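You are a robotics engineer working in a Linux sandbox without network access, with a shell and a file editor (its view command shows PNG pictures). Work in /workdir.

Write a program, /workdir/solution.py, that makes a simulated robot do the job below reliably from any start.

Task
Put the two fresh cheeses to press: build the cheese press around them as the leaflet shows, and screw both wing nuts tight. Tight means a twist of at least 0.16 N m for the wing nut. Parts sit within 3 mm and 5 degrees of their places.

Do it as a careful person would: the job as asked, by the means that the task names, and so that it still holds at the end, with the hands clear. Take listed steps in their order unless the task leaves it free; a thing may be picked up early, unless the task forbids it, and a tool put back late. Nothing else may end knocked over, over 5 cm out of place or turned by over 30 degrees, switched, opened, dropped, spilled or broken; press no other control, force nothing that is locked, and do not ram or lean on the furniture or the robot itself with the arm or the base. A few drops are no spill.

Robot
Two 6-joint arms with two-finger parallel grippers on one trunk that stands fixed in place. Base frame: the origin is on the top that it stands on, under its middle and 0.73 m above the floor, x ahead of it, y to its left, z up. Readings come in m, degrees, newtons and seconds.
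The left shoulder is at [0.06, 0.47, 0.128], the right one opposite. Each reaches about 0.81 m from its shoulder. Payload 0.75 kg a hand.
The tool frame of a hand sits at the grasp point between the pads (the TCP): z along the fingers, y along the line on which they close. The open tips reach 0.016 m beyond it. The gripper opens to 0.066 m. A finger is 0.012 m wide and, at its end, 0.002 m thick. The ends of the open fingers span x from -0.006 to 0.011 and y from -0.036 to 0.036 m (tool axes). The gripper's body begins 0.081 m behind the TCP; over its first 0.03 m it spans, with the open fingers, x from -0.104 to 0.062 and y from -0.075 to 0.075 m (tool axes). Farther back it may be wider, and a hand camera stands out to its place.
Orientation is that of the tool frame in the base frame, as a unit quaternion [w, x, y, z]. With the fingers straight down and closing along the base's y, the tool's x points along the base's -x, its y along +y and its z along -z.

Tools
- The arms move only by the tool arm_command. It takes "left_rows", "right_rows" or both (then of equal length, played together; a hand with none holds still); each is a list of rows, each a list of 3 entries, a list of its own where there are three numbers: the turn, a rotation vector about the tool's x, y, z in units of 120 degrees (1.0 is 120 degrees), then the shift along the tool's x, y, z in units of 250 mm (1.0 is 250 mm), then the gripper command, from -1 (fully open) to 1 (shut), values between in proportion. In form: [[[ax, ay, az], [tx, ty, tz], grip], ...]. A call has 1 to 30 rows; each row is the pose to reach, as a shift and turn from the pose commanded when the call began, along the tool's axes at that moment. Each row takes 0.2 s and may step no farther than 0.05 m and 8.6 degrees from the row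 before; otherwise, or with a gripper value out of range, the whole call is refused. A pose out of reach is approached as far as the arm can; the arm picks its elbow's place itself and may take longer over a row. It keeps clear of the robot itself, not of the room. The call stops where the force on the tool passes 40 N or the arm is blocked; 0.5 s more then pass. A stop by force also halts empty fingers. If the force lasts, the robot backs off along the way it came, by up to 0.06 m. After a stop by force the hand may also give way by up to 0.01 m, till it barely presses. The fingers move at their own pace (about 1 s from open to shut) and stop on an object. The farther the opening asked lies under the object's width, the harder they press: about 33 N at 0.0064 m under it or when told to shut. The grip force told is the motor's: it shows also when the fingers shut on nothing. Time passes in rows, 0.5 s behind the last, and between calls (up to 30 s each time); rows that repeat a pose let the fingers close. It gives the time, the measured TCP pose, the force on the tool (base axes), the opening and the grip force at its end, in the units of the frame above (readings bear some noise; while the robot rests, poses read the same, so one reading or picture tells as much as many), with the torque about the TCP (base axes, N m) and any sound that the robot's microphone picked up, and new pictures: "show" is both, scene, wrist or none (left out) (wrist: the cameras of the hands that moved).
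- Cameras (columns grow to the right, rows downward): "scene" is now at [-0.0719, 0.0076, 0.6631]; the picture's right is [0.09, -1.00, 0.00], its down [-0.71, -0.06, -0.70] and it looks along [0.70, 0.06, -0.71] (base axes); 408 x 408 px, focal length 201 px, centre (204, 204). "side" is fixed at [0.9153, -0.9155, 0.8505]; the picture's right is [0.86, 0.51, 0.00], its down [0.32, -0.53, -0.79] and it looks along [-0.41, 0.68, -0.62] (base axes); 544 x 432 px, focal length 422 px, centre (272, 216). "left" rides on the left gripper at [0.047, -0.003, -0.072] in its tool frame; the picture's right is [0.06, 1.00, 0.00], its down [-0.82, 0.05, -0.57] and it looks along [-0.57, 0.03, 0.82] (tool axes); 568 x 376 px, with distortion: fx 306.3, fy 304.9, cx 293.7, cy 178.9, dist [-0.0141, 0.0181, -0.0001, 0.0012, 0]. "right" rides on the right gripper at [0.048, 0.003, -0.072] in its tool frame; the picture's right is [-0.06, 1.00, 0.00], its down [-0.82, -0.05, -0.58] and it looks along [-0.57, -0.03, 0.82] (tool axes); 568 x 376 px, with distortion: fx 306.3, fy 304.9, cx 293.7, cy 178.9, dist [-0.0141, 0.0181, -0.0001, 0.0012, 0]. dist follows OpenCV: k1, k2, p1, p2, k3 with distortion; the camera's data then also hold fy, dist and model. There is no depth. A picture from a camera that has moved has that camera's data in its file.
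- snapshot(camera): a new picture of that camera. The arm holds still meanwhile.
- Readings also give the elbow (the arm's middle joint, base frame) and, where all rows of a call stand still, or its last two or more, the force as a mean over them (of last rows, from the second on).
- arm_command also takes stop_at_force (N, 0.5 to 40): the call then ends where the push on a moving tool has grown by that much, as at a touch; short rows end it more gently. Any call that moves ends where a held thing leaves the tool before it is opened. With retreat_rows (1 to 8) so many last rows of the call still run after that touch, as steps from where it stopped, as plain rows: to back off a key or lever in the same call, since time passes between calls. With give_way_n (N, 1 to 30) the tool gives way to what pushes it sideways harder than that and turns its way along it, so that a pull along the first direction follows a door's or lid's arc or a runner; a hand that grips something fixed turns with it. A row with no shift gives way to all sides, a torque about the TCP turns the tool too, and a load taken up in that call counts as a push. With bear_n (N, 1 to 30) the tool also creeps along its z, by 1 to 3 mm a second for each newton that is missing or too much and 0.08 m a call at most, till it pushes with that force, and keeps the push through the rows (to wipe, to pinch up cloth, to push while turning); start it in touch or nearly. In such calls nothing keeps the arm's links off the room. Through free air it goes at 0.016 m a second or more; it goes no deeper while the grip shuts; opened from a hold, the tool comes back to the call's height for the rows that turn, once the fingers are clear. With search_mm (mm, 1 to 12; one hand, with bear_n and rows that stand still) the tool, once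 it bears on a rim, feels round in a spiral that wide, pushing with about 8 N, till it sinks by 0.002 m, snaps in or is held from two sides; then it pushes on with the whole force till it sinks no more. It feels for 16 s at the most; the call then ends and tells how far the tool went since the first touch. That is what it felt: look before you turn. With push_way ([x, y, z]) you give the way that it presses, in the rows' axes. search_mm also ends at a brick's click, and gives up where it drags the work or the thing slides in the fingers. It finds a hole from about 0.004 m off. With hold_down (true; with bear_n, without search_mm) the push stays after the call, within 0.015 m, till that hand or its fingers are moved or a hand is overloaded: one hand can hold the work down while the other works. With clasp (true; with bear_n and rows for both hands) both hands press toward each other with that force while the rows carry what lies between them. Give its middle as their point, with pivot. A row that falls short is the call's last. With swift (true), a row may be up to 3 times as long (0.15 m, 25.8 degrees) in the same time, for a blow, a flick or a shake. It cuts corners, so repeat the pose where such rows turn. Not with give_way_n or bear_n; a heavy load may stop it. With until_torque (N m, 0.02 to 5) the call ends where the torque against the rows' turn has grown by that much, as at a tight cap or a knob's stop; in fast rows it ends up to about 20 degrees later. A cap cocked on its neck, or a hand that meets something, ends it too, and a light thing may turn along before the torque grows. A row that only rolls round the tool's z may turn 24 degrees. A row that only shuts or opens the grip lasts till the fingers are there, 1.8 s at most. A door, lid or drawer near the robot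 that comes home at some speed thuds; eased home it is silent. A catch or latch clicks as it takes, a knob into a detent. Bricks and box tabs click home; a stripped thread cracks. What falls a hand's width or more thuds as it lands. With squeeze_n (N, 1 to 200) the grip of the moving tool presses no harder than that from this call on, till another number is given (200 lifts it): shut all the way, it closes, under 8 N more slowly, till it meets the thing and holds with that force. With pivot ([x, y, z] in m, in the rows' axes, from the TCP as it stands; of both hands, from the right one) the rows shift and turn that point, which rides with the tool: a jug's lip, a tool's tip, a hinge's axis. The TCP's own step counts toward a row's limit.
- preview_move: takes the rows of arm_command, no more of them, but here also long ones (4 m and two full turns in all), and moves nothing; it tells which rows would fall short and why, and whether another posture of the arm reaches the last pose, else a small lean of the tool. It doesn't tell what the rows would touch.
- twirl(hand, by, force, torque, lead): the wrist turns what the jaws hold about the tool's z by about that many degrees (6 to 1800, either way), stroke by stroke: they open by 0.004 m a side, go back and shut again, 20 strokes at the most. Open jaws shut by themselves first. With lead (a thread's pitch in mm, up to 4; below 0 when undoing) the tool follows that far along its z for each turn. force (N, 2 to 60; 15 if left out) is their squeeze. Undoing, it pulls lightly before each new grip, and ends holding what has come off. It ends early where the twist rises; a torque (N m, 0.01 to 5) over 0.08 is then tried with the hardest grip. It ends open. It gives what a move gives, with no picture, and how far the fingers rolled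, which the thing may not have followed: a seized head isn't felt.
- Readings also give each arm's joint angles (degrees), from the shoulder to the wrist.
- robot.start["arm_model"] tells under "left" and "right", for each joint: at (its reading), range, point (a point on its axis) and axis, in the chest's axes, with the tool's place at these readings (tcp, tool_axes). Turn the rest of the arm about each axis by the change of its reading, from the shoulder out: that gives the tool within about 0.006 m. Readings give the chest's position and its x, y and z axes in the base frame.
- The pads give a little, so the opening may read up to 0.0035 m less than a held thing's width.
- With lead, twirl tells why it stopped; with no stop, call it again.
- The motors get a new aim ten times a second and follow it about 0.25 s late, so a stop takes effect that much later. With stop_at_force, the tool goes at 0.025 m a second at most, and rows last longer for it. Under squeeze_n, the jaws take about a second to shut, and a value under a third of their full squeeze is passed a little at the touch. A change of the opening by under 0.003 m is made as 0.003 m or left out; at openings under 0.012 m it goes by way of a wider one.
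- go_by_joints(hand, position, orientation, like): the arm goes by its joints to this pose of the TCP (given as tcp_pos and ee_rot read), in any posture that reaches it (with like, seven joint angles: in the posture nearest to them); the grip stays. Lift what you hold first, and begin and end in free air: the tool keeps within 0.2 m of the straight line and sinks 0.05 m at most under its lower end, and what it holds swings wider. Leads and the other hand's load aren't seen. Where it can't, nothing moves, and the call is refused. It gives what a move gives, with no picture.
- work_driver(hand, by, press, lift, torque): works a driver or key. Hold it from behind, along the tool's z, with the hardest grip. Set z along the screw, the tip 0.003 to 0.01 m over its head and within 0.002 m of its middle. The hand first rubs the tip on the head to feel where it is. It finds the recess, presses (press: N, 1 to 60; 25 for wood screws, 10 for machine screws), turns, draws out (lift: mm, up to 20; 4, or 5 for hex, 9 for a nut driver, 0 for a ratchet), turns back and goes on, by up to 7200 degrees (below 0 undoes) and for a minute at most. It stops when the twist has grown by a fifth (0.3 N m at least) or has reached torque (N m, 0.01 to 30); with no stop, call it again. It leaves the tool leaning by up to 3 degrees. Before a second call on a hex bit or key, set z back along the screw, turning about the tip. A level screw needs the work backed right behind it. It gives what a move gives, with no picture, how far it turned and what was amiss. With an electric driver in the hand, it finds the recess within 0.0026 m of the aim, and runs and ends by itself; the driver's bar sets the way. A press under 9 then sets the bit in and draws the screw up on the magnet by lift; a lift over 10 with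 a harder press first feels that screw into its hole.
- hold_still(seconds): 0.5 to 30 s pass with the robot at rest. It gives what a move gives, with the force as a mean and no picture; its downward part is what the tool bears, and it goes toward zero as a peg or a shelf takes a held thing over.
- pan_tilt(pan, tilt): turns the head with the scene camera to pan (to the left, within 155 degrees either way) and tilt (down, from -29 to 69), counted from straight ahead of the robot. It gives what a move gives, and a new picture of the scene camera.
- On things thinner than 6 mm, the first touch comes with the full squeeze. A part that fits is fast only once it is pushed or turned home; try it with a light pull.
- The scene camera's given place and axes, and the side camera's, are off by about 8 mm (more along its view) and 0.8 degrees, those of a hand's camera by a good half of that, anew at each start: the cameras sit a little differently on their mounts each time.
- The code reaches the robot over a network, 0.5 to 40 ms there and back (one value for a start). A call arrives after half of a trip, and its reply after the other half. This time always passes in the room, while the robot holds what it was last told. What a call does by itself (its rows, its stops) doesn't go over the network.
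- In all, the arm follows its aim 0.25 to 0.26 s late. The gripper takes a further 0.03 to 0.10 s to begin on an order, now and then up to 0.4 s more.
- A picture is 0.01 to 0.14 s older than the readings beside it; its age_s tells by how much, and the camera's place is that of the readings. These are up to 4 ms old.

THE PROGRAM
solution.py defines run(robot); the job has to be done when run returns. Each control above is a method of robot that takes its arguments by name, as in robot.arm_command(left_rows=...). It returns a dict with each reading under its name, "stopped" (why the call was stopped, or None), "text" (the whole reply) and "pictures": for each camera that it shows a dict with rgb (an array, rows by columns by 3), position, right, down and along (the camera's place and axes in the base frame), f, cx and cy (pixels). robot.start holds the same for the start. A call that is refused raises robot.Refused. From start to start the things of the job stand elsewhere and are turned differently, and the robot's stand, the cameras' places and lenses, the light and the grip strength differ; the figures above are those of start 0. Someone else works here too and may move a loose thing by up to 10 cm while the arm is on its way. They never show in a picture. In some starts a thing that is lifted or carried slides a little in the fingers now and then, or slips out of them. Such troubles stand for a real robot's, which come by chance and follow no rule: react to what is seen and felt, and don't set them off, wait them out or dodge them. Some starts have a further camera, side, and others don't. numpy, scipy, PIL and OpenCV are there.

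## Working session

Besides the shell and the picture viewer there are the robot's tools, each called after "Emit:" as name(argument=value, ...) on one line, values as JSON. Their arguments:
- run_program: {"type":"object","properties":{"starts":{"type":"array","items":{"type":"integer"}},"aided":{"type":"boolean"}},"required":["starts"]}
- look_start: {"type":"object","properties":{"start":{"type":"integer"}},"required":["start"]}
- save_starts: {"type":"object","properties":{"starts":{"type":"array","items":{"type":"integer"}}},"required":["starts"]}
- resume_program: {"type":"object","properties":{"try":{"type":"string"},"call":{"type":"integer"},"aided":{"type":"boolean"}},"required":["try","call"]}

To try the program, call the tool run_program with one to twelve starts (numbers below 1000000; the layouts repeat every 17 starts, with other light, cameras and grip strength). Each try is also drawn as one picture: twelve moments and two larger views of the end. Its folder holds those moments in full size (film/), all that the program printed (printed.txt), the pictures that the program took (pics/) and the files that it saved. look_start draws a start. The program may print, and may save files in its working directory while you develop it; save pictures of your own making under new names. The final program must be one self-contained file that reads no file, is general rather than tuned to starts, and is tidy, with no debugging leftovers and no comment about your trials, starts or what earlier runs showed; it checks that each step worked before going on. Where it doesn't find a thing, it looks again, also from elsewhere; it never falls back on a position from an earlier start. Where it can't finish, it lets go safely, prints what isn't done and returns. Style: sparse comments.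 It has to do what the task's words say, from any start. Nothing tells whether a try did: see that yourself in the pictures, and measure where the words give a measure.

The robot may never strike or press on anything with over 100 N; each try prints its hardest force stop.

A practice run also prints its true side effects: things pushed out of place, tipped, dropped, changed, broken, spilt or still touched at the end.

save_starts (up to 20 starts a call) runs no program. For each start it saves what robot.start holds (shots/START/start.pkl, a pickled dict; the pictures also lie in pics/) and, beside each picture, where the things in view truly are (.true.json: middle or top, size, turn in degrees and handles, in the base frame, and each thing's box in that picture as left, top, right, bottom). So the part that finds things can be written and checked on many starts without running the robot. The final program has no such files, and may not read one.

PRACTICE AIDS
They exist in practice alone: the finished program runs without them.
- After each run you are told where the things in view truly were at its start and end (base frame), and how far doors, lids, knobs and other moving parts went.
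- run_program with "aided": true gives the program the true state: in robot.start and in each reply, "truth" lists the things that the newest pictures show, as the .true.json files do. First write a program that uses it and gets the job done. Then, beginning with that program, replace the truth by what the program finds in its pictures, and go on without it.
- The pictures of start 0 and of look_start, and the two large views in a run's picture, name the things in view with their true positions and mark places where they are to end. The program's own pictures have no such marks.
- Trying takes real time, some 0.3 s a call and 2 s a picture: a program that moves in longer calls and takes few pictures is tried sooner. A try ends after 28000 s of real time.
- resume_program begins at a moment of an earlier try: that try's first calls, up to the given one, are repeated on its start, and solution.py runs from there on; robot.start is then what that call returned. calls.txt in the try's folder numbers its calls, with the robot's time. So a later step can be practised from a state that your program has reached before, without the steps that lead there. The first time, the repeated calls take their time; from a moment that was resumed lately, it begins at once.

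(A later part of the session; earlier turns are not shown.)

```bash
cd /workdir/dev; cat src/e_*.py src/f_*.py src/g_*.py
```

```text
# ---------------------------------------------------------------- pictures

# The table's colour under white light; the ranges of hue, saturation and brightness (the table's is 1).
TABLE_GREEN = np.float32([0.858, 1, 0.831])
SKINS = {"dark wood": ((12, 35), (0.2, 0.85), (0.2, 0.9)), "wood": ((24, 68), (0.14, 0.75), (0.82, 9)),
         "cream": ((25, 80), (-1, 0.33), (1.02, 9)), "steel": ((-999, 999), (-1, 0.115), (0.6, 9)),
         "blue": ((185, 230), (0.22, 2), (0.2, 9)), "red": ((-15, 13), (0.5, 2), (0.05, 9)),
         "brass": ((31, 66), (0.2, 2), (0.35, 9)), "table": ((80, 135), (0.1, 0.35), (0.5, 1.3))}
PALE = ("wood", "cream", "steel", "brass")
SUBLEVELS = np.float32(64)  # gradients are stored as whole numbers of this many to a grey level


def within(values, limits, soft):
    return np.clip(np.minimum(values - limits[0], limits[1] - values) / soft + 0.5, 0, 1)


def sample(image, pixels):
    found = cv2.remap(image, pixels.astype(np.float32).reshape(len(pixels), -1, 2), None,
                      cv2.INTER_LINEAR)
    return found.reshape(pixels.shape[:-1] + image.shape[2:])


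def packed(shares):
    return np.rint(255 * shares).astype(np.uint8)


class Sight:
    """What the camera of an arm can see from a posture."""

    def __init__(self, arm, q, other):
        self.arm, self.q, self.lens = arm, q, arm.lens
        self.hands = arm.jaws(q) + other.jaws(other.q) + [(PALM, other.pose())]
        self.limb = other.limb(other.q)
        self.taken_from = self.camera()

    def camera(self):
        return self.arm.camera(self.q)

    def pixels(self, points):
        return self.lens.project(apply(inv(self.camera()), points))

    def sees(self, points, scenery=()):
        camera = self.camera()
        local = apply(inv(camera), points)
        pixels = self.lens.project(local)
        seen = (local[:, 2] > 0.02) & (pixels > 3).all(1) & (pixels < self.lens.size - 4).all(1)
        limb = apply(inv(self.taken_from), self.limb[:, :3])
        ahead = unit(local) @ limb.T
        seen &= ~((ahead > 0) & (ahead < np.linalg.norm(local, axis=1, keepdims=True))
                  & ((limb ** 2).sum(1) - ahead ** 2 < self.limb[:, 3] ** 2)).any(1)
        drift = camera @ inv(self.taken_from)
        things = [(kind, drift @ T) for kind, T in self.hands] + list(scenery)
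        rays = unit(points[seen] - camera[:3, 3])
        for kind, T in things:
            centre = T[:3, 3] - camera[:3, 3]
            if (centre @ centre - (rays @ centre) ** 2).min(initial=np.inf) < kind.radius ** 2:
                eye, moved = apply(inv(T), camera[:3, 3]), apply(inv(T), points)
                for solid in kind.solids:
                    seen[seen] = ~solid.hides(eye, moved[seen])
        return seen


class View(Sight):
    """A picture from a hand's camera."""

    def __init__(self, picture, arm, other):
        super().__init__(arm, arm.q, other)
        self.rgb, self.spread_edges, self.skins, self.missing = picture["rgb"], {}, {}, []
        image = self.image()
        self.gy, self.gx = np.rint(np.gradient(SUBLEVELS * image, axis=(0, 1))).astype(np.int16)
        colours = image[::4, ::4].reshape(-1, 3)
        red, green, blue = colours.T
        table = (green > np.max([red, blue, 0.56 * (red + blue)], axis=0)) & (green > 70)
        if table.mean() > 0.04:
            arm.table_colour = np.median(colours[table], axis=0)
        self.white = arm.table_colour / TABLE_GREEN

    def image(self):
        return cv2.GaussianBlur(self.rgb.astype(np.float32), (0, 0), 0.7)

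    def skin_map(self, skin, blur):
        """How much each pixel looks like a material, up to 255."""
        if (skin, blur) not in self.skins:
            if blur:
                found = cv2.GaussianBlur(self.skin_map(skin, 0), (0, 0), blur * 0.7)
            else:
                hues, saturations, brightnesses = SKINS[skin]
                image = self.image()
                colours, burnt = image / self.white, image > 249
                colours = np.where(burnt, colours.max(2, keepdims=True), colours)
                hue, saturation, _ = cv2.split(cv2.cvtColor(colours, cv2.COLOR_RGB2HSV))
                middle = sum(hues) / 2
                found = packed(within(wrap(hue - middle) + middle, hues, 2 + 1 / (saturation + 0.001))
                               * np.maximum(within(saturation, saturations, 0.05),
                                            within(saturation + 0.06 * burnt[..., 0], saturations, 0.05))
                               * within(colours[..., 1], brightnesses, 0.15))
            self.skins[skin, blur] = found
        return self.skins[skin, blur]

    def shades(self, skin, points):
        pixels = np.rint(self.pixels(points)).astype(int).clip(0, self.lens.size - 1)
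        return self.skin_map(skin, 0)[pixels[:, 1], pixels[:, 0]] / 255

    def edge_map(self, blur):
        """How near each pixel is to an edge, up to 255, for eight directions of the edge's normal."""
        if blur not in self.spread_edges:
            if blur:
                disc = cv2.getStructuringElement(cv2.MORPH_ELLIPSE, (2 * blur - 1,) * 2)
                maps = [cv2.GaussianBlur(cv2.dilate(m, disc), (0, 0), blur)
                        for m in self.edge_map(0)]
            else:
                gx, gy = self.gx / SUBLEVELS, self.gy / SUBLEVELS
                xx, xy, yy = [np.einsum("ijk,ijk->ij", a, b) for a, b in ((gx, gx), (gx, gy), (gy, gy))]
                turns = np.arange(8, dtype=np.float32) * np.float32(np.pi / 8)
                across = np.sqrt(np.abs([xx * c * c + 2 * xy * c * s + yy * s * s
                                         for c, s in zip(np.cos(turns), np.sin(turns))]))
                maps = np.maximum(across - np.roll(across, 4, axis=0) - 2, 0)
                maps = packed(maps / (maps + 6))
            self.spread_edges[blur] = np.array(maps)
        return self.spread_edges[blur]

    def nearest_edges(self, pixels, normals, reach):
        """Offset and strength of the likeliest edge along each normal."""
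        steps = np.arange(-reach - 1, reach + 1.1, 0.5)
        line = pixels[:, None] + steps[:, None] * normals[:, None]
        gx, gy = sample(self.gx, line) / SUBLEVELS, sample(self.gy, line) / SUBLEVELS
        nx, ny = normals.T[:, :, None, None]
        across = np.linalg.norm(gx * nx + gy * ny, axis=2)
        clean = np.maximum(across - np.linalg.norm(gx * ny - gy * nx, axis=2), 0)[:, 2:-2]
        peak = (across[:, 2:-2] >= across[:, 3:-1]) & (across[:, 2:-2] >= across[:, 1:-3])
        merit = peak * np.sqrt(clean) * np.exp(-(steps[2:-2] / reach) ** 2)
        i, best = np.arange(len(pixels)), merit.argmax(1)
        a, b, c = across[i, best], across[i, best + 2], across[i, best + 4]
        offset = steps[best + 2] + np.clip((a - c) / np.minimum(2 * (a - 2 * b + c), -1e-3), -0.5, 0.5)
        return offset, clean[i, best] * peak[i, best]


class Trace:
    """The edges of a part that a view should show, and how they move when the part does."""

    def __init__(self, view, kind, T, scenery):
        camera = view.camera()
        eye = apply(inv(T), camera[:3, 3])
        spacing = max(3 * norm(eye) / view.lens.focal[0], kind.radius / 45)
        outlines = [solid.outline(eye, spacing) for solid in kind.solids]
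        points, along, side, rim = [np.concatenate(column) for column in zip(*outlines)]
        tinted = np.concatenate([o[3] & (solid.skin == kind.skin) for o, solid in zip(outlines, kind.solids)])
        seen = view.sees(apply(T, points), [(kind, T)] + scenery)
        self.view, self.share = view, (seen & rim).sum() / max(rim.sum(), 1)
        self.points, self.along, self.side, self.rim = points[seen], along[seen], side[seen], rim[seen]
        self.weight, self.tinted, self.skin = np.where(self.rim, 1, 0.4), tinted[seen], kind.skin
        local = apply(inv(camera) @ T, self.points)
        self.pixels = view.lens.project(local)
        x, y, z = local.T
        flow = np.array([[1 / z, 0 * z, -x / z ** 2], [0 * z, 1 / z, -y / z ** 2]]).transpose(2, 0, 1)
        flow = view.lens.focal[:, None] * flow @ camera[:3, :3].T
        tangent, outward = [np.einsum("nij,nj->ni", flow, v @ T[:3, :3].T)
                            for v in (self.along, self.side)]
        normals = unit(tangent[:, ::-1] * [1, -1])
        self.normals = normals * np.where((normals * outward).sum(1, keepdims=True) < 0, -1, 1)
        blind = kind is SQUEEZED_CHEESE and angle(eye, Z) < 25  # its bare top doesn't show its tilt
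        levers = self.points * Z if blind else self.points
        turning = np.radians(np.cross((levers @ T[:3, :3].T)[:, None], flow))
        if not kind.spin:
            turning -= (turning @ T[:3, 2])[..., None] * T[:3, 2]
        self.flow = np.concatenate([flow * MM, turning], axis=2)
        self.some = slice(None, None, len(self.points) // 120 + 1)

    def blur(self, doubt):
        """The doubt of the edges' places, in pixels."""
        return np.sqrt(np.einsum("nij,jk,nik->n", self.flow, doubt, self.flow).mean())

    def moved(self, steps, out=0):
        """Rows and columns of some of the points after each step, `out` pixels outside the edges."""
        pixels = (self.pixels + out * self.normals)[self.some, :, None] + self.flow[self.some] @ steps.T
        return tuple(np.rint(pixels[:, k]).astype(int).clip(0, self.view.lens.size[k] - 1) for k in (1, 0))

    def merits(self, steps, blur):
        """How well the edges lie on edges of the picture after each of these steps."""
        way = np.rint(np.arctan2(*self.normals[self.some].T[::-1]) * 8 / np.pi).astype(int) % 8
        weight = self.weight[self.some]
        return weight @ self.view.edge_map(blur)[(way[:, None], *self.moved(steps))] / (255 * weight.sum())

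    def contrasts(self, steps, blur):
        """How much more the picture has the part's colour inside its outline than outside."""
        skin, weight = self.view.skin_map(self.skin, blur), self.tinted[self.some] / 255
        inside, outside = [weight @ skin[self.moved(steps, side * (1 + blur))] for side in (-1, 1)]
        return (inside - outside) / (255 * weight.sum() + 1)


def traces_of(views, kind, T, scenery):
    return [t for t in (Trace(view, kind, T, scenery) for view in views) if len(t.points) >= 15]


def hunt(views, kind, T, doubt, scenery):
    """Searches the range of a doubtful pose for the place where the model's edges fit best."""
    draws = np.random.default_rng(0)
    root, best = np.linalg.cholesky(doubt + np.eye(6) * 1e-6), np.zeros((1, 6))
    for scale in (1.3, 0.7, 0.4, 0.22, 0.12):
        traces = traces_of(views, kind, nudged(T, root @ best[0]), scenery)
        spread = scale * max([t.blur(doubt) for t in traces], default=0)
        if spread < 0.8:
            break
        tries = np.vstack([best, np.repeat(best, 900 // len(best), 0) + scale * draws.normal(size=(900, 6))])
        steps, blur = (tries - best[0]) @ root.T, 1 if spread < 5 else 2 if spread < 12 else 4
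        merit = np.mean([t.merits(steps, blur) + 0.3 * t.contrasts(steps, blur) for t in traces], axis=0)
        best = tries[np.argsort(0.005 * (tries ** 2).sum(1) - merit)[:12]]
    return nudged(T, root @ best[0])


class Fit:
    """The pose near T, within its doubt, at which a model best fits the edges in some views."""

    def __init__(self, views, kind, T, doubt, scenery):
        self.kind, self.merit, self.contrast, self.share = kind, 0.0, 0.0, 0.0
        self.pose = hunt(views, kind, T, doubt, scenery)
        # The seventh unknown is how far bright or dark outlines seem to swell, in pixels.
        prior = block_diag(np.linalg.inv(doubt + np.eye(6) * 1e-6), 1 / 0.2 ** 2)
        for reach in (4, 3, 2, 2):
            traces = traces_of(views, kind, self.pose, scenery)
            if not traces:
                return
            offset, strength = np.hstack([t.view.nearest_edges(t.pixels, t.normals, reach)
                                          for t in traces])
            J = np.vstack([np.c_[np.einsum("ni,nij->nj", t.normals, t.flow), t.rim] for t in traces])
            expected = np.concatenate([t.weight for t in traces])
            found = expected * np.clip((strength - 2.5) / 8, 0, 1)
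            step, pull = np.zeros(7), prior @ np.r_[step_to(self.pose, T), 0]
            for width in (1, 0.7, 0.5, 0.35, 0.35):
                weight = found / (1 + ((offset - J @ step) / (width * reach)) ** 2) ** 2 / 0.5 ** 2
                H, b = J.T @ (J * weight[:, None]), J.T @ (weight * offset)
                step = np.linalg.solve(H + prior, b + pull)
            anchor, self.pose = self.pose, nudged(self.pose, step[:6])
        self.merit = found @ np.exp(-(offset - J @ step) ** 2) / expected.sum()
        self.contrast = np.mean([t.contrasts(step[None, :6], 1) for t in traces])
        self.share = max(t.share for t in traces)
        cov = np.linalg.inv(H + np.diag([1e-4] * 6 + [prior[6, 6]]))
        self.anchor, self.step, self.cov = anchor, (cov @ b)[:6], cov[:6, :6]

    def score(self):
        return self.merit + 0.3 * self.contrast


# ---------------------------------------------------------------- what is believed

def doubt(shift, rise, tilt, yaw):
    return np.diag(np.square([shift, shift, rise, tilt, tilt, yaw], dtype=float))


class Thing:
    """A part, with its pose in the frame of its parent: a hand, another part or the room."""

    def __init__(self, kind, T):
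        self.kind, self.local, self.parent, self.lost = kind, T, None, False
        self.lay = T  # how it lay before it was picked up
        self.faint = False  # it was missed once although it had not moved

    def pose(self):
        return self.parent.pose() @ self.local if self.parent else self.local

    def placed(self):
        return not self.lost and (not isinstance(self.parent, Thing) or self.parent.placed())

    def shape(self):
        return SQUEEZED_CHEESE if self.kind is CHEESE and isinstance(self.parent, Arm) else self.kind

    def points(self):
        return apply(self.pose(), self.kind.balls[:, :3])

    def chain(self):
        return [self] + (self.parent.chain() if self.parent else [])

    def nudge(self, step):
        self.local = nudged(self.local, step)


class Belief:
    """A Kalman filter over arms and things; each keeps its own mean, this keeps the covariance."""

    def __init__(self):
        self.slots, self.cov = {}, np.zeros((0, 0))

    def reset(self, member, cov):
        if member not in self.slots:
            self.slots[member] = len(self.cov) + np.arange(len(cov))
            self.cov = block_diag(self.cov, cov)
        slot = self.slots[member]
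        self.cov[slot] = self.cov[:, slot] = 0
        self.loosen(member, cov)

    def loosen(self, member, cov):
        self.cov[np.ix_(self.slots[member], self.slots[member])] += cov

    def slope(self, measure, members):
        value = measure()
        J = np.zeros((len(value), len(self.cov)))
        for member in set(members):
            slot = self.slots[member]
            for column, step in zip(slot, np.eye(len(slot)) * 0.01):
                member.nudge(step)
                J[:, column] = (measure() - value) / 0.01
                member.nudge(-step)
        return J

    def correct(self, J, miss, noise):
        """Takes a measurement in, unless it is far from all that is believed."""
        spread = self.cov @ J.T
        weight = np.linalg.inv(J @ spread + noise)
        surprise = miss @ weight @ miss
        if surprise > 50:
            return False
        weight /= max(surprise / 15, 1)
        step = spread @ weight @ miss
        for member, slot in self.slots.items():
            member.nudge(step[slot])
        self.cov -= spread @ weight @ spread.T
        self.cov = (self.cov + self.cov.T) / 2
        return True

    def observe(self, view, thing, scenery, least, slack=0.12):
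        """Fits a thing to a view and takes the fit in if its merit is at least `least`."""
        camera, T = view.camera(), thing.pose()
        J = self.slope(lambda: step_to(T, camera @ inv(view.camera()) @ thing.pose()),
                       [view.arm] + thing.chain())
        lever = np.eye(6)
        lever[:3, 3:] = np.radians(np.cross(T[:3, 3] - camera[:3, 3], np.eye(3))) / MM
        jitter = doubt(slack, slack, slack * 0.8, slack * 0.8)
        if view.arm not in thing.chain():
            jitter += lever @ doubt(0.12, 0.12, 0.05, 0.05) @ lever.T
        fit = Fit([view], thing.shape(), T, J @ self.cov @ J.T + jitter, scenery)
        fit.taken = fit.merit >= least and self.correct(
            J, step_to(T, fit.anchor) + fit.step, fit.cov + jitter)
        return fit


# ---------------------------------------------------------------- moving

FAST, SLOW, CREEP = 36, 12, 4  # mm in a row
FAR = 0.03


def through(*postures):
    return np.vstack([postures[0]] + [np.linspace(a, b, int(norm((b - a) * [2, 2, 2, 1, 1, 0.5]) / 3) + 2)[1:]
                                      for a, b in zip(postures, postures[1:])])


def strides(path):
    """The lengths of a path's steps in mm; a turn of the tool by a degree counts as five."""
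    tools = [links(q)[2] for q in path]
    steps = np.array([step_to(A, B) for A, B in zip(tools, tools[1:])])
    return np.maximum(np.linalg.norm(steps[:, :3], axis=1), 5 * np.linalg.norm(steps[:, 3:], axis=1))


def apart(these, those):
    return (np.linalg.norm(these[..., None, :3] - those[:, :3], axis=-1)
            - these[..., None, 3] - those[:, 3]).min(-1)


class Robot:
    """Moves the arms among the things that are believed to be there."""

    def __init__(self, controls):
        self.controls, self.things = controls, []
        self.arms = self.left, self.right = [Arm(side, controls.start) for side in SHOULDERS]

    def other(self, arm):
        return self.right if arm is self.left else self.left

    def placed(self):
        return [thing for thing in self.things if thing.placed()]

    def held(self, arm):
        return [thing for thing in self.things if thing.parent is arm]

    def call(self, control, moving, **arguments):
        try:
            reply = getattr(self.controls, control)(**arguments)
        except self.controls.Refused as refusal:
            reply = self.controls.hold_still(seconds=0.5)
            reply["stopped"] = f"a move was refused ({refusal})"
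        for arm in self.arms:
            arm.read(reply)
            if arm in moving and "commanded pose is now the measured" in reply["text"]:
                arm.aim = arm.q
            elif arm in moving and (reply["stopped"] or "out of reach" in reply["text"]):
                arm.aim = arm.q - sag(arm.q) - arm.lag[:, 0]
                reply["stopped"] = reply["stopped"] or "an arm could not follow"
        return reply

    def jump(self, arm, q):
        """Goes to a posture by the joints, after which the commanded pose is known for certain."""
        T = shifted(links(q)[2], arm.shoulder)
        arm.aim = q
        self.call("go_by_joints", [arm], hand=arm.side, position=T[:3, 3].tolist(),
                  orientation=np.roll(Rotation.from_matrix(T[:3, :3]).as_quat(), 1).tolist(),
                  like=np.insert(q * JOINT_SIGNS[arm.side], 2, 0).tolist())

    def send(self, aims, show="none", **options):
        count = max(len(these) for these in aims.values())
        size = int(np.ceil(count / np.ceil(count / 24)))
        for start in range(0, count, size):
            rows = {arm.side + "_rows": arm.rows(these[start:start + size])
                    for arm, these in aims.items()}
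            reply = self.call("arm_command", aims, show=show if start + size >= count else "none",
                              **rows, **options)
            if reply["stopped"]:
                raise Trouble(reply["stopped"])
        return reply

    def follow(self, paths, pace, free=True, show="none"):
        """Plays paths of equal length together; `free` tells that nothing will be touched."""
        paths = {arm: np.vstack([arm.q, path]) for arm, path in paths.items()}
        along = np.r_[0, np.cumsum(np.max([strides(path) for path in paths.values()], axis=0) + 1e-6)]
        count = int(along[-1] / pace) + 3
        speeds = np.minimum(np.minimum(np.arange(count), np.arange(count)[::-1]) + 1, 3)
        at = np.cumsum(speeds) / speeds.sum() * along[-1]
        reply = self.send({arm: arm.aims(np.array([np.interp(at, along, q) for q in path.T]).T, free)
                           for arm, path in paths.items()}, show)
        for arm, path in paths.items():
            if free:
                if strides([arm.q, path[-1]])[0] > 25:
                    raise Trouble("an arm has not arrived")
                arm.learn_lag(path[0], path[-1])
        return reply

    def slide(self, arm, T, pace=SLOW, **options):
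        """Takes the tool along a straight line."""
        return self.follow({arm: [arm.reach(P) for P in between(arm.pose(), T)]}, pace, **options)

    def settle(self, arm, T, aside, up):
        """Comes to rest within some mm of T, trying again while friction leaves the tool too far off."""
        for attempt in range(8):
            miss = step_to(arm.pose(), T)
            if max(norm(miss[:2]) / aside, abs(miss[2]) / up, norm(miss[3:]) / aside) < 1 + attempt / 6:
                break
            self.slide(arm, T)

    def set_jaws(self, arms, opening, squeeze=200):
        for arm in arms:
            arm.opening = opening
        return self.send({arm: [arm.aim] * 3 for arm in arms}, squeeze_n=squeeze)

    def gaps(self, these, skip=()):
        """How far each ball is from the table and from the things, up to FAR."""
        points, gap = these[..., :3], these[..., 2].copy()
        for thing in self.placed():
            if thing not in skip:
                local = apply(inv(thing.pose()), points)
                near = (np.abs(local) - thing.kind.half).max(-1) < these[..., 3] + FAR
                if near.any():
                    gap[near] = np.minimum(gap[near], thing.kind.distance(local[near]))
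        return np.minimum(gap - these[..., 3], FAR)

    def room(self, arm, path, opening, target=None):
        """The arm's clearance at each posture. Its fingers may touch the target."""
        held, tools = self.held(arm), [arm.pose(q) for q in path]
        ends = [moved_balls(T, FINGER_BALLS) for T in jaw_poses(np.eye(4), opening)]
        ends = np.vstack(ends + [moved_balls(t.local, t.kind.balls) for t in held if t is not target])
        body = np.array([np.vstack([arm.limb(q), moved_balls(T, PALM_BALLS)]) for q, T in zip(path, tools)])
        tall = np.vstack([t.points() for t in self.placed() if t not in held])
        tall = np.array([apply(inv(T), tall[tall[:, 2] > 0.03]) for T in tools])
        near = np.linalg.norm(tall + Z * 0.1, axis=2) < 0.15
        palm = np.full(near.shape, FAR)
        palm[near] = PALM.distance(tall[near])
        ends = np.array([moved_balls(T, ends) for T in tools])
        hand = np.hstack([body[:, -len(PALM_BALLS):], ends])
        post = np.linalg.norm(hand[..., :2] - arm.shoulder[:2], axis=2).min(1) - POST_RADIUS
        return np.min([self.gaps(body, held).min(1) - 3 * MM, palm.min(1) - 2 * MM, post,
                       self.gaps(ends, held + [target]).min(1)], axis=0)

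    def elbow_room(self, arm, path, coming=()):
        """How far, less a margin, the arm keeps from the other one as that is now and is going to be."""
        def body(a, q):
            return np.vstack([a.limb(q), moved_balls(a.pose(q), HAND_BALLS)])
        other = self.other(arm)
        return apart(np.array([body(arm, q) for q in path]),
                     np.vstack([body(other, q) for q in (other.q, *coming)])).min(1) - 0.02

    def exits(self, arm, q):
        """Short ways that lead up and away from a posture, with their lengths."""
        tool, ways = arm.pose(q), [(0, [q])]
        for height in (0.04, 0.09, 0.15):
            ways.append((height + 0.01, [q, np.maximum(q - [0, 150 * height, 0, 0, 0, 0], JOINT_LOW)]))
            with suppress(Trouble):
                ways.append((height, [q] + [arm.reach(T) for T in between(tool, shifted(tool, Z * height))]))
        return ways

    def route(self, arm, goal):
        """A path to a posture that keeps clear of everything, the other arm included."""
        if self.elbow_room(arm, [goal])[0] < -0.015:
            raise NoWay("the other arm is in the way")
        draws = np.random.default_rng(0)
        pairs = sorted(product(self.exits(arm, arm.q), self.exits(arm, goal)), key=lambda p: p[0][0] + p[1][0])
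        ways = [out + back[::-1] for (_, out), (_, back) in pairs]
        for (_, out), (_, back) in pairs * 2:
            detour = (out[-1] + back[-1]) / 2 + draws.normal([0, -15, 0, 0, 0, 0], [12, 12, 15, 15, 15, 25])
            ways.append(out + [detour.clip(JOINT_LOW, JOINT_HIGH)] + back[::-1])
        best = (0, None)
        for count, way in enumerate(ways):
            path = through(*way)
            room = np.minimum(self.room(arm, path, arm.width), self.elbow_room(arm, path))
            along = np.r_[0, np.cumsum(strides(path))] * MM
            eased = np.minimum(room[0] + along / 15, room[-1] + (along[-1] - along) / 15) - 3 * MM
            best = max(best, (room[room < eased].min(initial=FAR), path), key=first)
            if best[0] > max(0.02 - count * 0.3 * MM, 0.006):
                return best[1]
        raise NoWay("no way is free")

    def travel(self, arm, goal, **options):
        return self.follow({arm: self.route(arm, goal)}, FAST, **options)
```

```bash
cd /workdir/dev; cat src/h_look.py src/h_seek.py src/i_grip.py
```

```text
# ---------------------------------------------------------------- looking

# Tool poses of the right arm for a survey: x, y, z, azimuth and lean.
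SURVEY = [(0.55, -0.45, 0.28, -120, -30), (0.32, -0.35, 0.26, 0, -15), (0.31, -0.15, 0.25, 10, 0),
          (0.42, -0.17, 0.24, 70, 10), (0.55, -0.25, 0.28, 180, -30), (0.5, -0.55, 0.28, 90, 0),
          (0.35, -0.55, 0.28, 60, 0)]
PARKED = np.array([0, -15, 100, 0, 90, 0])
LEAST = 0.42  # the merit from which on a fit is trusted


def strain(q):
    """Grows as a posture nears the joints' limits, and as the arm straightens and so gets shaky."""
    limits = np.maximum(1 - np.minimum(q - JOINT_LOW, JOINT_HIGH - q) / 12, 0)
    return (limits ** 2).sum(-1) + (np.maximum(80 - q[..., 2], 0) / 33) ** 2


class Observer(Robot):
    """Keeps the belief up to date from the hands' cameras."""

    def __init__(self, controls):
        super().__init__(controls)
        self.belief = Belief()
        for arm in self.arms:
            self.belief.reset(arm, np.diag(ARM_DOUBT ** 2))

    def add(self, kind, T, cov):
        self.things.append(Thing(kind, T))
        self.belief.reset(self.things[-1], cov)
        return self.things[-1]

    def put(self, thing, parent, T, cov):
        """From now on the thing is believed to be at T and to move with its parent."""
        thing.parent, thing.local = parent, inv(parent.pose()) @ T if parent else T
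        self.belief.reset(thing, cov)

    def all_of(self, kind):
        return [thing for thing in self.things if thing.kind is kind]

    def nearest_arm(self, point):
        return min(self.arms, key=lambda arm: norm(arm.shoulder - point))

    def scenery(self, but=None):
        return [(t.kind, t.pose()) for t in self.placed() if t is not but and t.kind is not UNSEEN]

    def travel(self, arm, goal, **options):
        self.belief.loosen(arm, np.diag(ARM_DRIFT ** 2))
        return super().travel(arm, goal, **options)

    def park(self, arm):
        if np.abs(arm.q - PARKED).max() > 2:
            try:
                self.travel(arm, PARKED)
            except NoWay:
                self.travel(self.other(arm), PARKED)
                self.travel(arm, PARKED)

    def view(self, arm, reply=None):
        reply = reply or self.send({arm: [arm.aim]}, show="wrist")
        return View(reply["pictures"][arm.side], arm, self.other(arm))

    def views(self):
        reply = self.send({arm: [arm.aim] for arm in self.arms}, show="wrist")
        return [self.view(arm, reply) for arm in self.arms]

    def study(self, view, slack=0.12, skip=None):
        """Fits the things in a view, the large ones first, and notes those that are plainly missing."""
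        for thing in sorted(self.placed(), key=lambda t: -t.kind.radius):
            if thing is not skip and thing.kind not in (LEAFLET, PEGS, UNSEEN):
                if view.sees(thing.points()).mean() > 0.12:
                    fit = self.belief.observe(view, thing, self.scenery(thing), LEAST, slack)
                    if fit.share > 0.6 and fit.score() < 0.18 and norm((thing.pose() - view.camera())[:3, 3]) < 0.3:
                        view.missing.append(thing)

    def track(self, views, thing, wide):
        """Follows a thing that may have moved by as much as `wide`; gives the merit of its fit."""
        for view in views:
            self.study(view, skip=thing)
        scenery, T, near = self.scenery(thing), thing.pose(), doubt(0.7, 0.7, 0.7, 0.7)
        fits = [Fit(views, thing.shape(), T, cov, scenery)
                for cov in (near, block_diag(wide[:3, :3], near[3:, 3:]), wide)]
        best = max(fits, key=lambda fit: fit.score() - 0.05 * fits.index(fit))
        if best is not fits[0] and best.merit > LEAST:
            note("      shifted", thing.kind.name, np.array([f.score() for f in fits]) * 100, step_to(T, best.pose))
            self.put(thing, thing.parent, best.pose, doubt(1, 1, 1.5, 1.5))
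        merit = 0
        for view in views:
            fit = self.belief.observe(view, thing, scenery, LEAST)
            if fit.merit > LEAST and not fit.taken:
                note("      rejected", thing.kind.name, fit.merit, step_to(thing.pose(), fit.pose))
                self.belief.loosen(thing, doubt(1.5, 1.5, 1.5, 1.5))
                fit = self.belief.observe(view, thing, scenery, LEAST)
            merit = max(merit, fit.merit)
        return merit

    def floor(self):
        """The height above which a hand is clear of lost parts."""
        return max([0.06 + max(t.kind.half[2], 0.04) for t in self.things if t.lost], default=0)

    def vantage(self, arm, points, but=None, unlike=(), coming=()):
        """The posture from which the arm's camera best sees these points, and from a new side."""
        centre, scenery, options = points.mean(0), self.scenery(but), []
        sides = [view.camera()[:3, 3] - centre for view in unlike]
        for azimuth, pitch, distance in product(range(0, 360, 20), (15, 40, 65), (0.18, 0.24, 0.32, 0.42)):
            tool = arm.facing(centre, azimuth, pitch, distance)
            q = arm.solve(tool)
            if q is not None and tool[2, 3] > self.floor():
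                novelty = min([angle(arm.camera(q)[:3, 3] - centre, side) for side in sides], default=90)
                options.append((strain(q) / 2 + distance / 0.08 + (max(70 - novelty, 0) / 30) ** 2
                                + abs(pitch - 45) / 50 + norm(q - arm.q) / 300, q))
        found = []
        for cost, q in sorted(options, key=first):
            if len(found) > 2 and cost > sorted(option[0] for option in found)[2]:
                break
            if min(self.room(arm, [q], arm.width)[0], self.elbow_room(arm, [q], coming)[0]) > 0.015:
                seen = Sight(arm, q, self.other(arm)).sees(points, scenery).mean()
                if seen > 0.15:
                    found.append((cost + 7 * (1 - seen), q))
        for _, q in sorted(found, key=first)[:3]:
            with suppress(Trouble):
                self.route(arm, q)
                return q
        return None

    def open_up(self, arm):
        """Opens the empty hand if there is room for that, so that its camera sees more."""
        if arm.opening < FULL_OPENING and self.room(arm, [arm.q], FULL_OPENING)[0] > 5 * MM:
            self.set_jaws([arm], FULL_OPENING)

    def behold(self, arm, points, **options):
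        """A view of these points, if the empty hand can get one."""
        self.open_up(arm)
        q = self.vantage(arm, points, **options)
        return [] if q is None else [self.view(arm, self.travel(arm, q, show="wrist"))]

    def survey(self, arm):
        self.open_up(arm)
        side, views = 1 if arm is self.right else -1, []
        for x, y, z, azimuth, lean in SURVEY:
            q = arm.reach(pointing((x, side * y, z), side * azimuth, lean))
            views.append(self.view(arm, self.travel(arm, q, show="wrist")))
        self.park(arm)
        return views


# ---------------------------------------------------------------- finding

CELL = 0.003
GRID = np.moveaxis(np.mgrid[0.2:0.82:CELL, -0.75:0.75:CELL, 0:1], 0, -1)[:, :, 0]
TABLE = (GRID[..., 0] > 0.27) & (GRID[..., 0] < 0.78) & (np.abs(GRID[..., 1]) < 0.64)
PARTS = [PAN, BAR, HOOP, HOOP, CHEESE, CHEESE, FOLLOWER, FOLLOWER, SPRING, SPRING, COLLAR, COLLAR, NUT, NUT]


def stencil(kind, yaw):
    """A filter that answers to the part's footprint on another colour."""
    body, reach = kind.solids[0], int(kind.radius / CELL) + 6
    cells = np.moveaxis(np.mgrid[-reach:reach + 1, -reach:reach + 1, 0:1], 0, -1)[:, :, 0] * CELL
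    depth = body.depth(cells @ turn(Z * yaw) + body.centre)
    inside, around = depth < 0, (depth > 0.003) & (depth < 0.015)
    return inside / inside.sum() - around / around.sum()


class Finder(Observer):
    """Finds parts by their colour and makes sure of them by their edges."""

    def rating(self, fit):
        """How well a fit agrees with the pictures, less what it floats or sinks into other things."""
        gap = self.gaps(moved_balls(fit.pose, fit.kind.balls), self.all_of(PEGS)).min()
        twin = any(norm((t.pose() - fit.pose)[:3, 3]) < 1.5 * t.kind.half.min()
                   for t in self.placed() if t.kind is fit.kind)
        return fit.score() - max(abs(gap) / MM - 2, 0) * 0.03 - twin

    def ground(self, places, but=None):
        """The places lifted onto what is known to lie there."""
        heights = np.zeros(len(places))
        for kind, T in self.scenery(but):
            if kind in (TRAY, BASE, PAN, BAR):
                near = np.linalg.norm(places - T[:3, 3], axis=1) < kind.radius + 0.02
                eye = T[:3, 3] * [1, 1, 0] + Z * 20
                rays = (places[near] - eye) @ T[:3, :3]
                top = 20 * (1 - kind.solids[0].entry(apply(inv(T), eye), rays))
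                heights[near] = np.maximum(heights[near], top)
        return places + np.outer(heights, Z)

    def sightings(self, kind, views, region):
        """Places on the ground, with headings, where the views show a patch like the part."""
        places, scenery = self.ground(GRID[region]), self.scenery()
        points = places + Z * (kind.solids[0].centre[2] - kind.corners[:, 2].min())
        shades = np.array([view.shades(kind.skin, points) for view in views])
        if kind in (TRAY, BASE):
            shades = 0.35 * shades + 0.65 * (1 - np.array([view.shades("table", points) for view in views]))
        some = shades.max(0) > 0.3
        alike, weights = [(k, T) for k, T in scenery if k.skin in PALE and kind.skin in PALE], []
        for view in views:
            rays = points[some] - view.camera()[:3, 3]
            seen = view.sees(points[some], scenery) & view.sees(points[some] + unit(rays) * 0.03, alike)
            weights.append(seen / (rays ** 2).sum(1))
        votes, cells = np.zeros(region.shape, np.float32), tuple(np.argwhere(region)[some].T)
        votes[cells] = (weights * shades[:, some]).sum(0) / (np.sum(weights, 0) + 4)
        yaws = range(0, 180, 4) if kind.radius > 0.05 else [0]
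        answers = np.array([cv2.filter2D(votes, -1, stencil(kind, yaw), borderType=cv2.BORDER_CONSTANT)[region]
                            for yaw in yaws])
        best, found = answers.max(0), []
        while len(found) < 5 and best.max() > 0.04:
            i = best.argmax()
            found.append((places[i], yaws[answers[:, i].argmax()]))
            best[np.linalg.norm((places - places[i])[:, :2], axis=1) < 1.5 * kind.half[:2].min() + 0.01] = 0
        return found

    def identify(self, kind, views, place, yaw):
        """The best fit of a part that lies level or leans at a place."""
        scenery, points = self.scenery(), apply(kind.resting(place, 0, yaw), kind.balls[:, :3])
        views = sorted(views, key=lambda v: -v.sees(points, scenery).mean() / norm(v.camera()[:3, 3] - place))[:4]
        large, fits = kind.radius > 0.05, []
        for tilt in kind.tilts:
            for turned_by in [0] if large or not (tilt % 180 or kind.spin) else range(0, 360, 30):
                T = kind.resting(place, tilt, yaw + turned_by)
                if not any(likeness(kind, T, S) for S, _ in fits):
                    fits.append((T, Fit(views, kind, T, doubt(5, 0.5, 0.5, 3 if large else 12), scenery)))
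        level = sorted([(self.rating(fit), fit) for _, fit in fits], key=first, reverse=True)
        starts = [fit.pose for rating, fit in level[:3] if rating > max(0.3, level[0][0] - 0.2)]
        if 0.2 < level[0][0] < 0.75 and not large:
            starts += [kind.resting(place * [1, 1, 0.5], 25, way) for way in range(0, 360, 60)]
        leaning = [Fit(views, kind, T, doubt(4, 4, 4 if large else 12, 2 if large else 10), scenery) for T in starts]
        rating, best = max(level[:1] + [(self.rating(fit) - 0.03, fit) for fit in leaning], key=first)
        again = Fit(views, kind, best.pose, doubt(1.5, 1, 2, 2), scenery)
        return max((rating, best), (self.rating(again) - 0.03, again), key=first)

    def pegs_within(self, region):
        feet = [apply(pegs.pose(), peg.centre * [1, 1, 0] + Z * TRAY.half[2])
                for pegs, peg in product(self.all_of(PEGS), PEGS.solids)]
        return [(foot, 0) for foot in feet if region[tuple(((foot - GRID[0, 0])[:2] / CELL).astype(int))]]

    def find(self, kind, views, region):
        """The pose of a part whose place is not known, or None. A shiny one may mirror its tray."""
        found = [(0.5, None)]
        for place, yaw in self.sightings(kind, views, region) + self.pegs_within(region) * (kind in (COLLAR, NUT)):
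            rating, fit = self.identify(kind, views, place, yaw)
            note("   candidate", kind.name, fit.pose[:3, 3] / MM, angle(fit.pose[:3, 2], Z), fit.merit, fit.contrast, rating)
            found.append((rating, fit.pose))
            if rating > 0.7:
                break
        return max(found, key=first)[1]

    def lay(self, thing, T):
        """Believes a thing to lie at T, on whatever is under it."""
        def gap():
            return self.gaps(moved_balls(thing.pose(), thing.kind.balls), others).min() / MM
        others = [t for t in self.things if t.kind is not TRAY or t is thing]
        self.put(thing, None, T, doubt(2, 1.5, 2, 2))
        tilt = angle(T[:3, 2], Z)
        if min(tilt, 180 - tilt) < 3 and abs(gap()) < 3:
            thing.local = turned(T, turn_onto(T[:3, 2], Z * np.sign(T[2, 2])), T[:3, 3])
            self.put(thing, None, shifted(thing.local, -Z * gap() * MM), doubt(2, 0.4, 0.5, 2))
        elif abs(gap()) < 3:
            self.put(thing, None, shifted(T, -Z * gap() * MM / 2), doubt(2, 0.8, 2, 2))

    def calibrate(self, views):
        """Finds the trays and the base in rough views, and with them the errors of the arms."""
        def support(kind, T):
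            fits = [Fit([view], kind, T, doubt(20, 10, 3, 5), []) for view in views]
            return sum(fit.merit + fit.contrast for fit in fits)
        for slacks in ((8, 5), (5, 3, 1.5)):
            self.things = []
            for kind, count in ((TRAY, 2), (BASE, 1)):
                for place, yaw in self.sightings(kind, views, TABLE)[:count]:
                    poses = [kind.resting(place * [1, 1, 0], 0, yaw + quarter) for quarter in (0, 90)]
                    self.add(kind, max(poses, key=lambda T: support(kind, T)), doubt(15, 0.3, 0.1, 5))
            for slack, view in product(slacks, views):
                self.study(view, slack)

    def explore(self):
        """Looks the table over from above, clear of all that may stand on it, and maps it."""
        self.things = [Thing(UNSEEN, np.eye(4))]
        for arm in self.arms:
            self.park(arm)
        self.recognise(self.survey(self.left) + self.survey(self.right))
        for thing in self.things:
            if thing.lost:
                self.search(thing)

    def recognise(self, views):
        def add_best(kind, fits):
            self.add(kind, max(fits, key=Fit.score).pose, doubt(1, 1, 1, 1))
        self.calibrate(views)
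        add_best(LEAFLET, [Fit(views, LEAFLET_FACE, flat(0.2, y), doubt(25, 0.5, 0.3, 6), [])
                           for y in np.arange(-0.15, 0.16, 0.06)])
        for kinds, slack in ((PARTS[:8], 0.6), (PARTS[8:], 0.12)):
            for kind in kinds:
                T = self.find(kind, views, TABLE)
                thing = self.add(kind, flat(0.5, 0.3 if kind in (HOOP, CHEESE, FOLLOWER) else -0.3), doubt(9, 9, 9, 9))
                thing.lost = T is None
                if not thing.lost:
                    self.lay(thing, T)
            for view in views:
                self.study(view, slack)
        add_best(PEGS, [Fit(views, PEGS, T, doubt(0.5, 0.3, 0.1, 0.2), self.scenery())
                        for tray in self.all_of(TRAY) for T in spun(tray.pose(), 180)])

    def look_round(self, centre, radius, earlier):
        views = []
        for arm in sorted(self.arms, key=lambda arm: norm(arm.shoulder - centre))[:1 + (radius > 0.15)]:
            self.park(self.other(arm))
            if radius > 1:
                views += self.survey(arm)
            for _ in range(2 * (radius < 1)):
                circle = centre * [1, 1, 0] + ring(min(radius * 0.6, 0.2) / MM, 20, n=12)
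                views += self.behold(arm, circle, unlike=earlier + views)
        for view in views:
            self.study(view)
        return views

    def close_look(self, thing, earlier=()):
        arm = self.nearest_arm(thing.pose()[:3, 3])
        self.park(self.other(arm))
        return self.behold(arm, thing.points(), but=thing, unlike=earlier)

    def verify(self, thing, views):
        """Looks closely and from a new side at what may be a lost part; adds that view to the others."""
        close = self.close_look(thing, views)
        for view in close:
            self.study(view)
        views += close
        T = thing.pose()
        place = T[:3, 3] * [1, 1, 0] + Z * max(thing.points()[:, 2].min(), 0)
        poses = [T, self.identify(thing.kind, views, place, heading(T[:3, 0]))[1].pose]
        fit = max([Fit(views, thing.kind, S, doubt(1.5, 1, 2, 2), self.scenery()) for S in poses], key=self.rating)
        self.lay(thing, fit.pose)
        score = Fit(close or views, thing.kind, fit.pose, doubt(1, 1, 1, 1), self.scenery()).score()
        note("   verify", score, self.rating(fit), fit.pose[:3, 3] / MM)
        return score > 0.6 and self.rating(fit) > 0.5

    def search(self, thing):
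        """Looks for a lost part in ever wider circles, from ever new sides."""
        before, views = thing.pose(), []
        for radius in (0.14, 0.2, 0.35, 2):
            views += self.look_round(before[:3, 3], radius, views)
            region = np.linalg.norm(GRID[..., :2] - before[:2, 3], axis=2) < radius
            for _ in range(3 * bool(views)):
                T = self.find(thing.kind, views, region)
                if T is None:
                    break
                self.lay(thing, T)
                unmoved = norm((T - before)[:3, 3]) < 4 * MM
                if self.verify(thing, views) or unmoved and not thing.faint:
                    thing.lost, thing.faint = False, unmoved
                    self.track(views[-2:], thing, doubt(2, 1, 2, 2))
                    return
                region &= np.linalg.norm(GRID[..., :2] - T[:2, 3], axis=2) > thing.kind.half[:2].min()
        self.put(thing, None, before, doubt(9, 9, 9, 9))


# ---------------------------------------------------------------- choosing grips

class Grip:
    """How a part is held: the middle of the contact, its width, how far the tips reach past it and how
    much wider the jaws open (all mm), and the squeeze (N). The jaws close along the part's y as turned
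    by `facing`. The tool may lean about that line, and twist off it."""

    def __init__(self, point, width, depth, play, squeeze, facing=(0, 0, 0), leans=range(-130, 131, 10),
                 twists=(0,), cost=0):
        self.point, self.width, self.axes = np.array(point) * MM, width * MM, turn(facing)
        self.contact = PAD - Z * depth * MM
        self.opening, self.squeeze = min((width + play) * MM, FULL_OPENING), squeeze
        self.holds = [(self, self.tool(lean, twist), cost + abs(twist) / 15) for lean in leans for twist in twists]

    def tool(self, lean, twist):
        deeper = Z * self.width / 2 * abs(np.sin(np.radians(twist)))
        return pose(self.point, self.axes @ turn(Y * (180 - lean)) @ turn(X * twist)) @ pose(deeper - self.contact)

    def fits(self, width):
        return 0.5 * self.width < width < self.width + 6 * MM


UPPER_HALF, ALL_ROUND, TWISTS = range(-60, 61, 10), range(-180, 180, 15), (0, -12, 12, -24, 24)
GUESS = 0.6
WING_ACROSS = rotvec(turn(Y * 31) @ turn(Z * 90))
GRIPS = {
    PAN: [Grip((x, y, 3), 3, 4, 18, 200, leans=UPPER_HALF, cost=abs(x) / 25)
          for x in (0, -25, 25) for y in (-43.5, 43.5)],
    HOOP: [Grip((0, 0, 12), 60, 5, 6, 12), Grip((0, 28.6, 18), 2.8, 4, 18, 12, leans=UPPER_HALF, cost=3)],
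    CHEESE: [Grip((0, 0, 6), 50.8, 3, 15, 4), Grip((0, 0, 6), 50.8, 3, 7, 4, cost=1)],
    FOLLOWER: [Grip((0, 0, 9), 18, 5, 14, 20), Grip((0, 0, -13.5), 52, 3, 14, 20, leans=ALL_ROUND, cost=3)],
    BAR: [Grip((x, 0, 1), 30, 4, play, 40, leans=UPPER_HALF, twists=TWISTS, cost=abs(x) / 25 + (play < 20) / 2)
          for x in (0, -20, 20, -45, 45) for play in (20, 10)],
    SPRING: [Grip((0, 0, 3), 19.4, 4, 16, 12), Grip((0, 0, 6), 19.4, 2.5, 7, 12, twists=TWISTS, cost=1)],
    COLLAR: [Grip((0, 0, 1.5), 24, 2, 16, 25), Grip((0, 0, 1.5), 24, 2, 7, 25, twists=TWISTS, cost=1)],
    NUT: [Grip((0, 0, 5), 40, 4, 14, 25, Z * 90, twists=TWISTS),
          Grip((0, 0, 5), 40, 3, 7, 25, Z * 90, twists=TWISTS, cost=0.7),
          Grip((13, 0, 1.5), 11.5, 3, 10, 25, WING_ACROSS, twists=TWISTS + (-36, 36), cost=1.5),
          *[Grip((0, 0, -5.2), 10.5, -2.5, 9, 25, X * facing, range(-20, 21, 10), TWISTS, 1) for facing in (-90, 90)]],
}


def holds_on(kind):
    return [hold for grip in GRIPS[kind] for hold in grip.holds]


def backed(tool, distance):
    return tool @ pose(-Z * distance)


def awkwardness(arm, tools, rise, fine):
    """What it costs to hold the tool in these poses and to raise it from there; for fine work its
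    camera should look down."""
    lean, pitch = [np.degrees(np.arccos(np.clip(-tools[..., 2, :3] @ axis, -1, 1)))
                   for axis in (Z, arm.mount[:3, 2])]
    cost = (np.maximum(strain(arm.postures(tools)), strain(arm.postures(pose(Z * rise) @ tools)))
            + (lean / 50) ** 2 + fine * (np.maximum(pitch - 45, 0) / 15) ** 2)
    return np.where((lean < 95) & np.isfinite(cost), cost, np.inf)


class Choices:
    """What it costs some arms to have some holds on a part in some places, each of them a list of poses.

    Checking the clearance takes long, so that share of a cost is guessed until it is needed.
    """

    def __init__(self, robot, thing, arms, holds, places, rise=0.015, fine=False, leeway=0):
        self.robot, self.thing, self.places, self.rise, self.leeway = robot, thing, places, rise, leeway
        self.keys = [(arm, grip, G) for arm in arms for grip, G, _ in holds]
        relative = np.array([G for _, G, _ in holds])[:, None]
        hands = np.array([np.vstack([apply(T, JAW.corners) for T in jaw_poses(np.eye(4), grip.opening)]).T
                          for grip, _, _ in holds])
        self.costs = np.empty((len(places), len(self.keys), len(places[0])), np.float32)
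        for costs, poses in zip(self.costs, places):
            tools = np.array(poses) @ relative
            above = (tools[..., 2, :3] @ hands).min(-1) + tools[..., 2, 3] - apply(poses[0], thing.kind.corners)[:, 2].min()
            extra = (np.where((above > 0) | (leeway > 0), [[cost + GUESS] for _, _, cost in holds], np.inf)
                     + np.abs((tools[..., :3, :3] * robot.whim).sum((2, 3))))
            costs[:] = np.vstack([awkwardness(arm, tools, rise, fine) + extra for arm in arms])
        self.least, self.checked = self.costs.min(2), np.zeros(self.costs.shape, bool)

    def surcharge(self, costs):
        """Adds a cost to each place."""
        self.costs += np.reshape(costs, (-1, 1, 1))
        self.least = self.costs.min(2)

    def pose(self, place, key):
        return self.places[place][self.costs[place, key].argmin()]

    def check(self, place, key):
        """Completes the least cost for a place and a key; tells whether that was still to do."""
        place %= len(self.places)
        entry = place, key, self.costs[place, key].argmin()
        if self.checked[entry]:
            return False
        arm, grip, G = self.keys[key]
        tool, room, lies = self.pose(place, key) @ G, np.zeros(1), self.thing.local
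        if self.thing.parent is None:
            self.thing.local = self.pose(place, key)
        with suppress(Trouble):
            way = [arm.reach(T) for T in (tool, shifted(tool, Z * self.rise), shifted(tool, Z * (self.rise + 0.015)),
                                          backed(tool, 0.02), backed(tool, 0.045), backed(tool, 0.07))]
            room = (self.robot.room(arm, way, grip.opening, self.thing) + self.leeway).clip(max=0.02) / MM
        self.thing.local = lies
        self.costs[entry] += (2 / (room + 1) - 2 / 21).sum() - GUESS if room.min() > 0.3 else np.inf
        if len(self.places) > 1 and room.min() < 5:
            self.costs[place] += 0.1
        self.checked[entry], self.least[place] = True, self.costs[place].min(1)
        return True


def cheapest(*legs, limit=np.inf):
    """The cost, place and first key of the best plan. The choices of a leg must share their key."""
    for _ in range(4000):
        sums = [sum(choices.least for choices in leg) for leg in legs]
        total = sum(costs.min(1) for costs in sums)
        place = total.argmin()
        keys = [costs[place % len(costs)].argmin() for costs in sums]
        if total[place] >= limit:
            break
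        if not any(choices.check(place, key) for leg, key in zip(legs, keys) for choices in leg):
            return float(total[place]), place, keys[0]
    return np.inf, None, None
```

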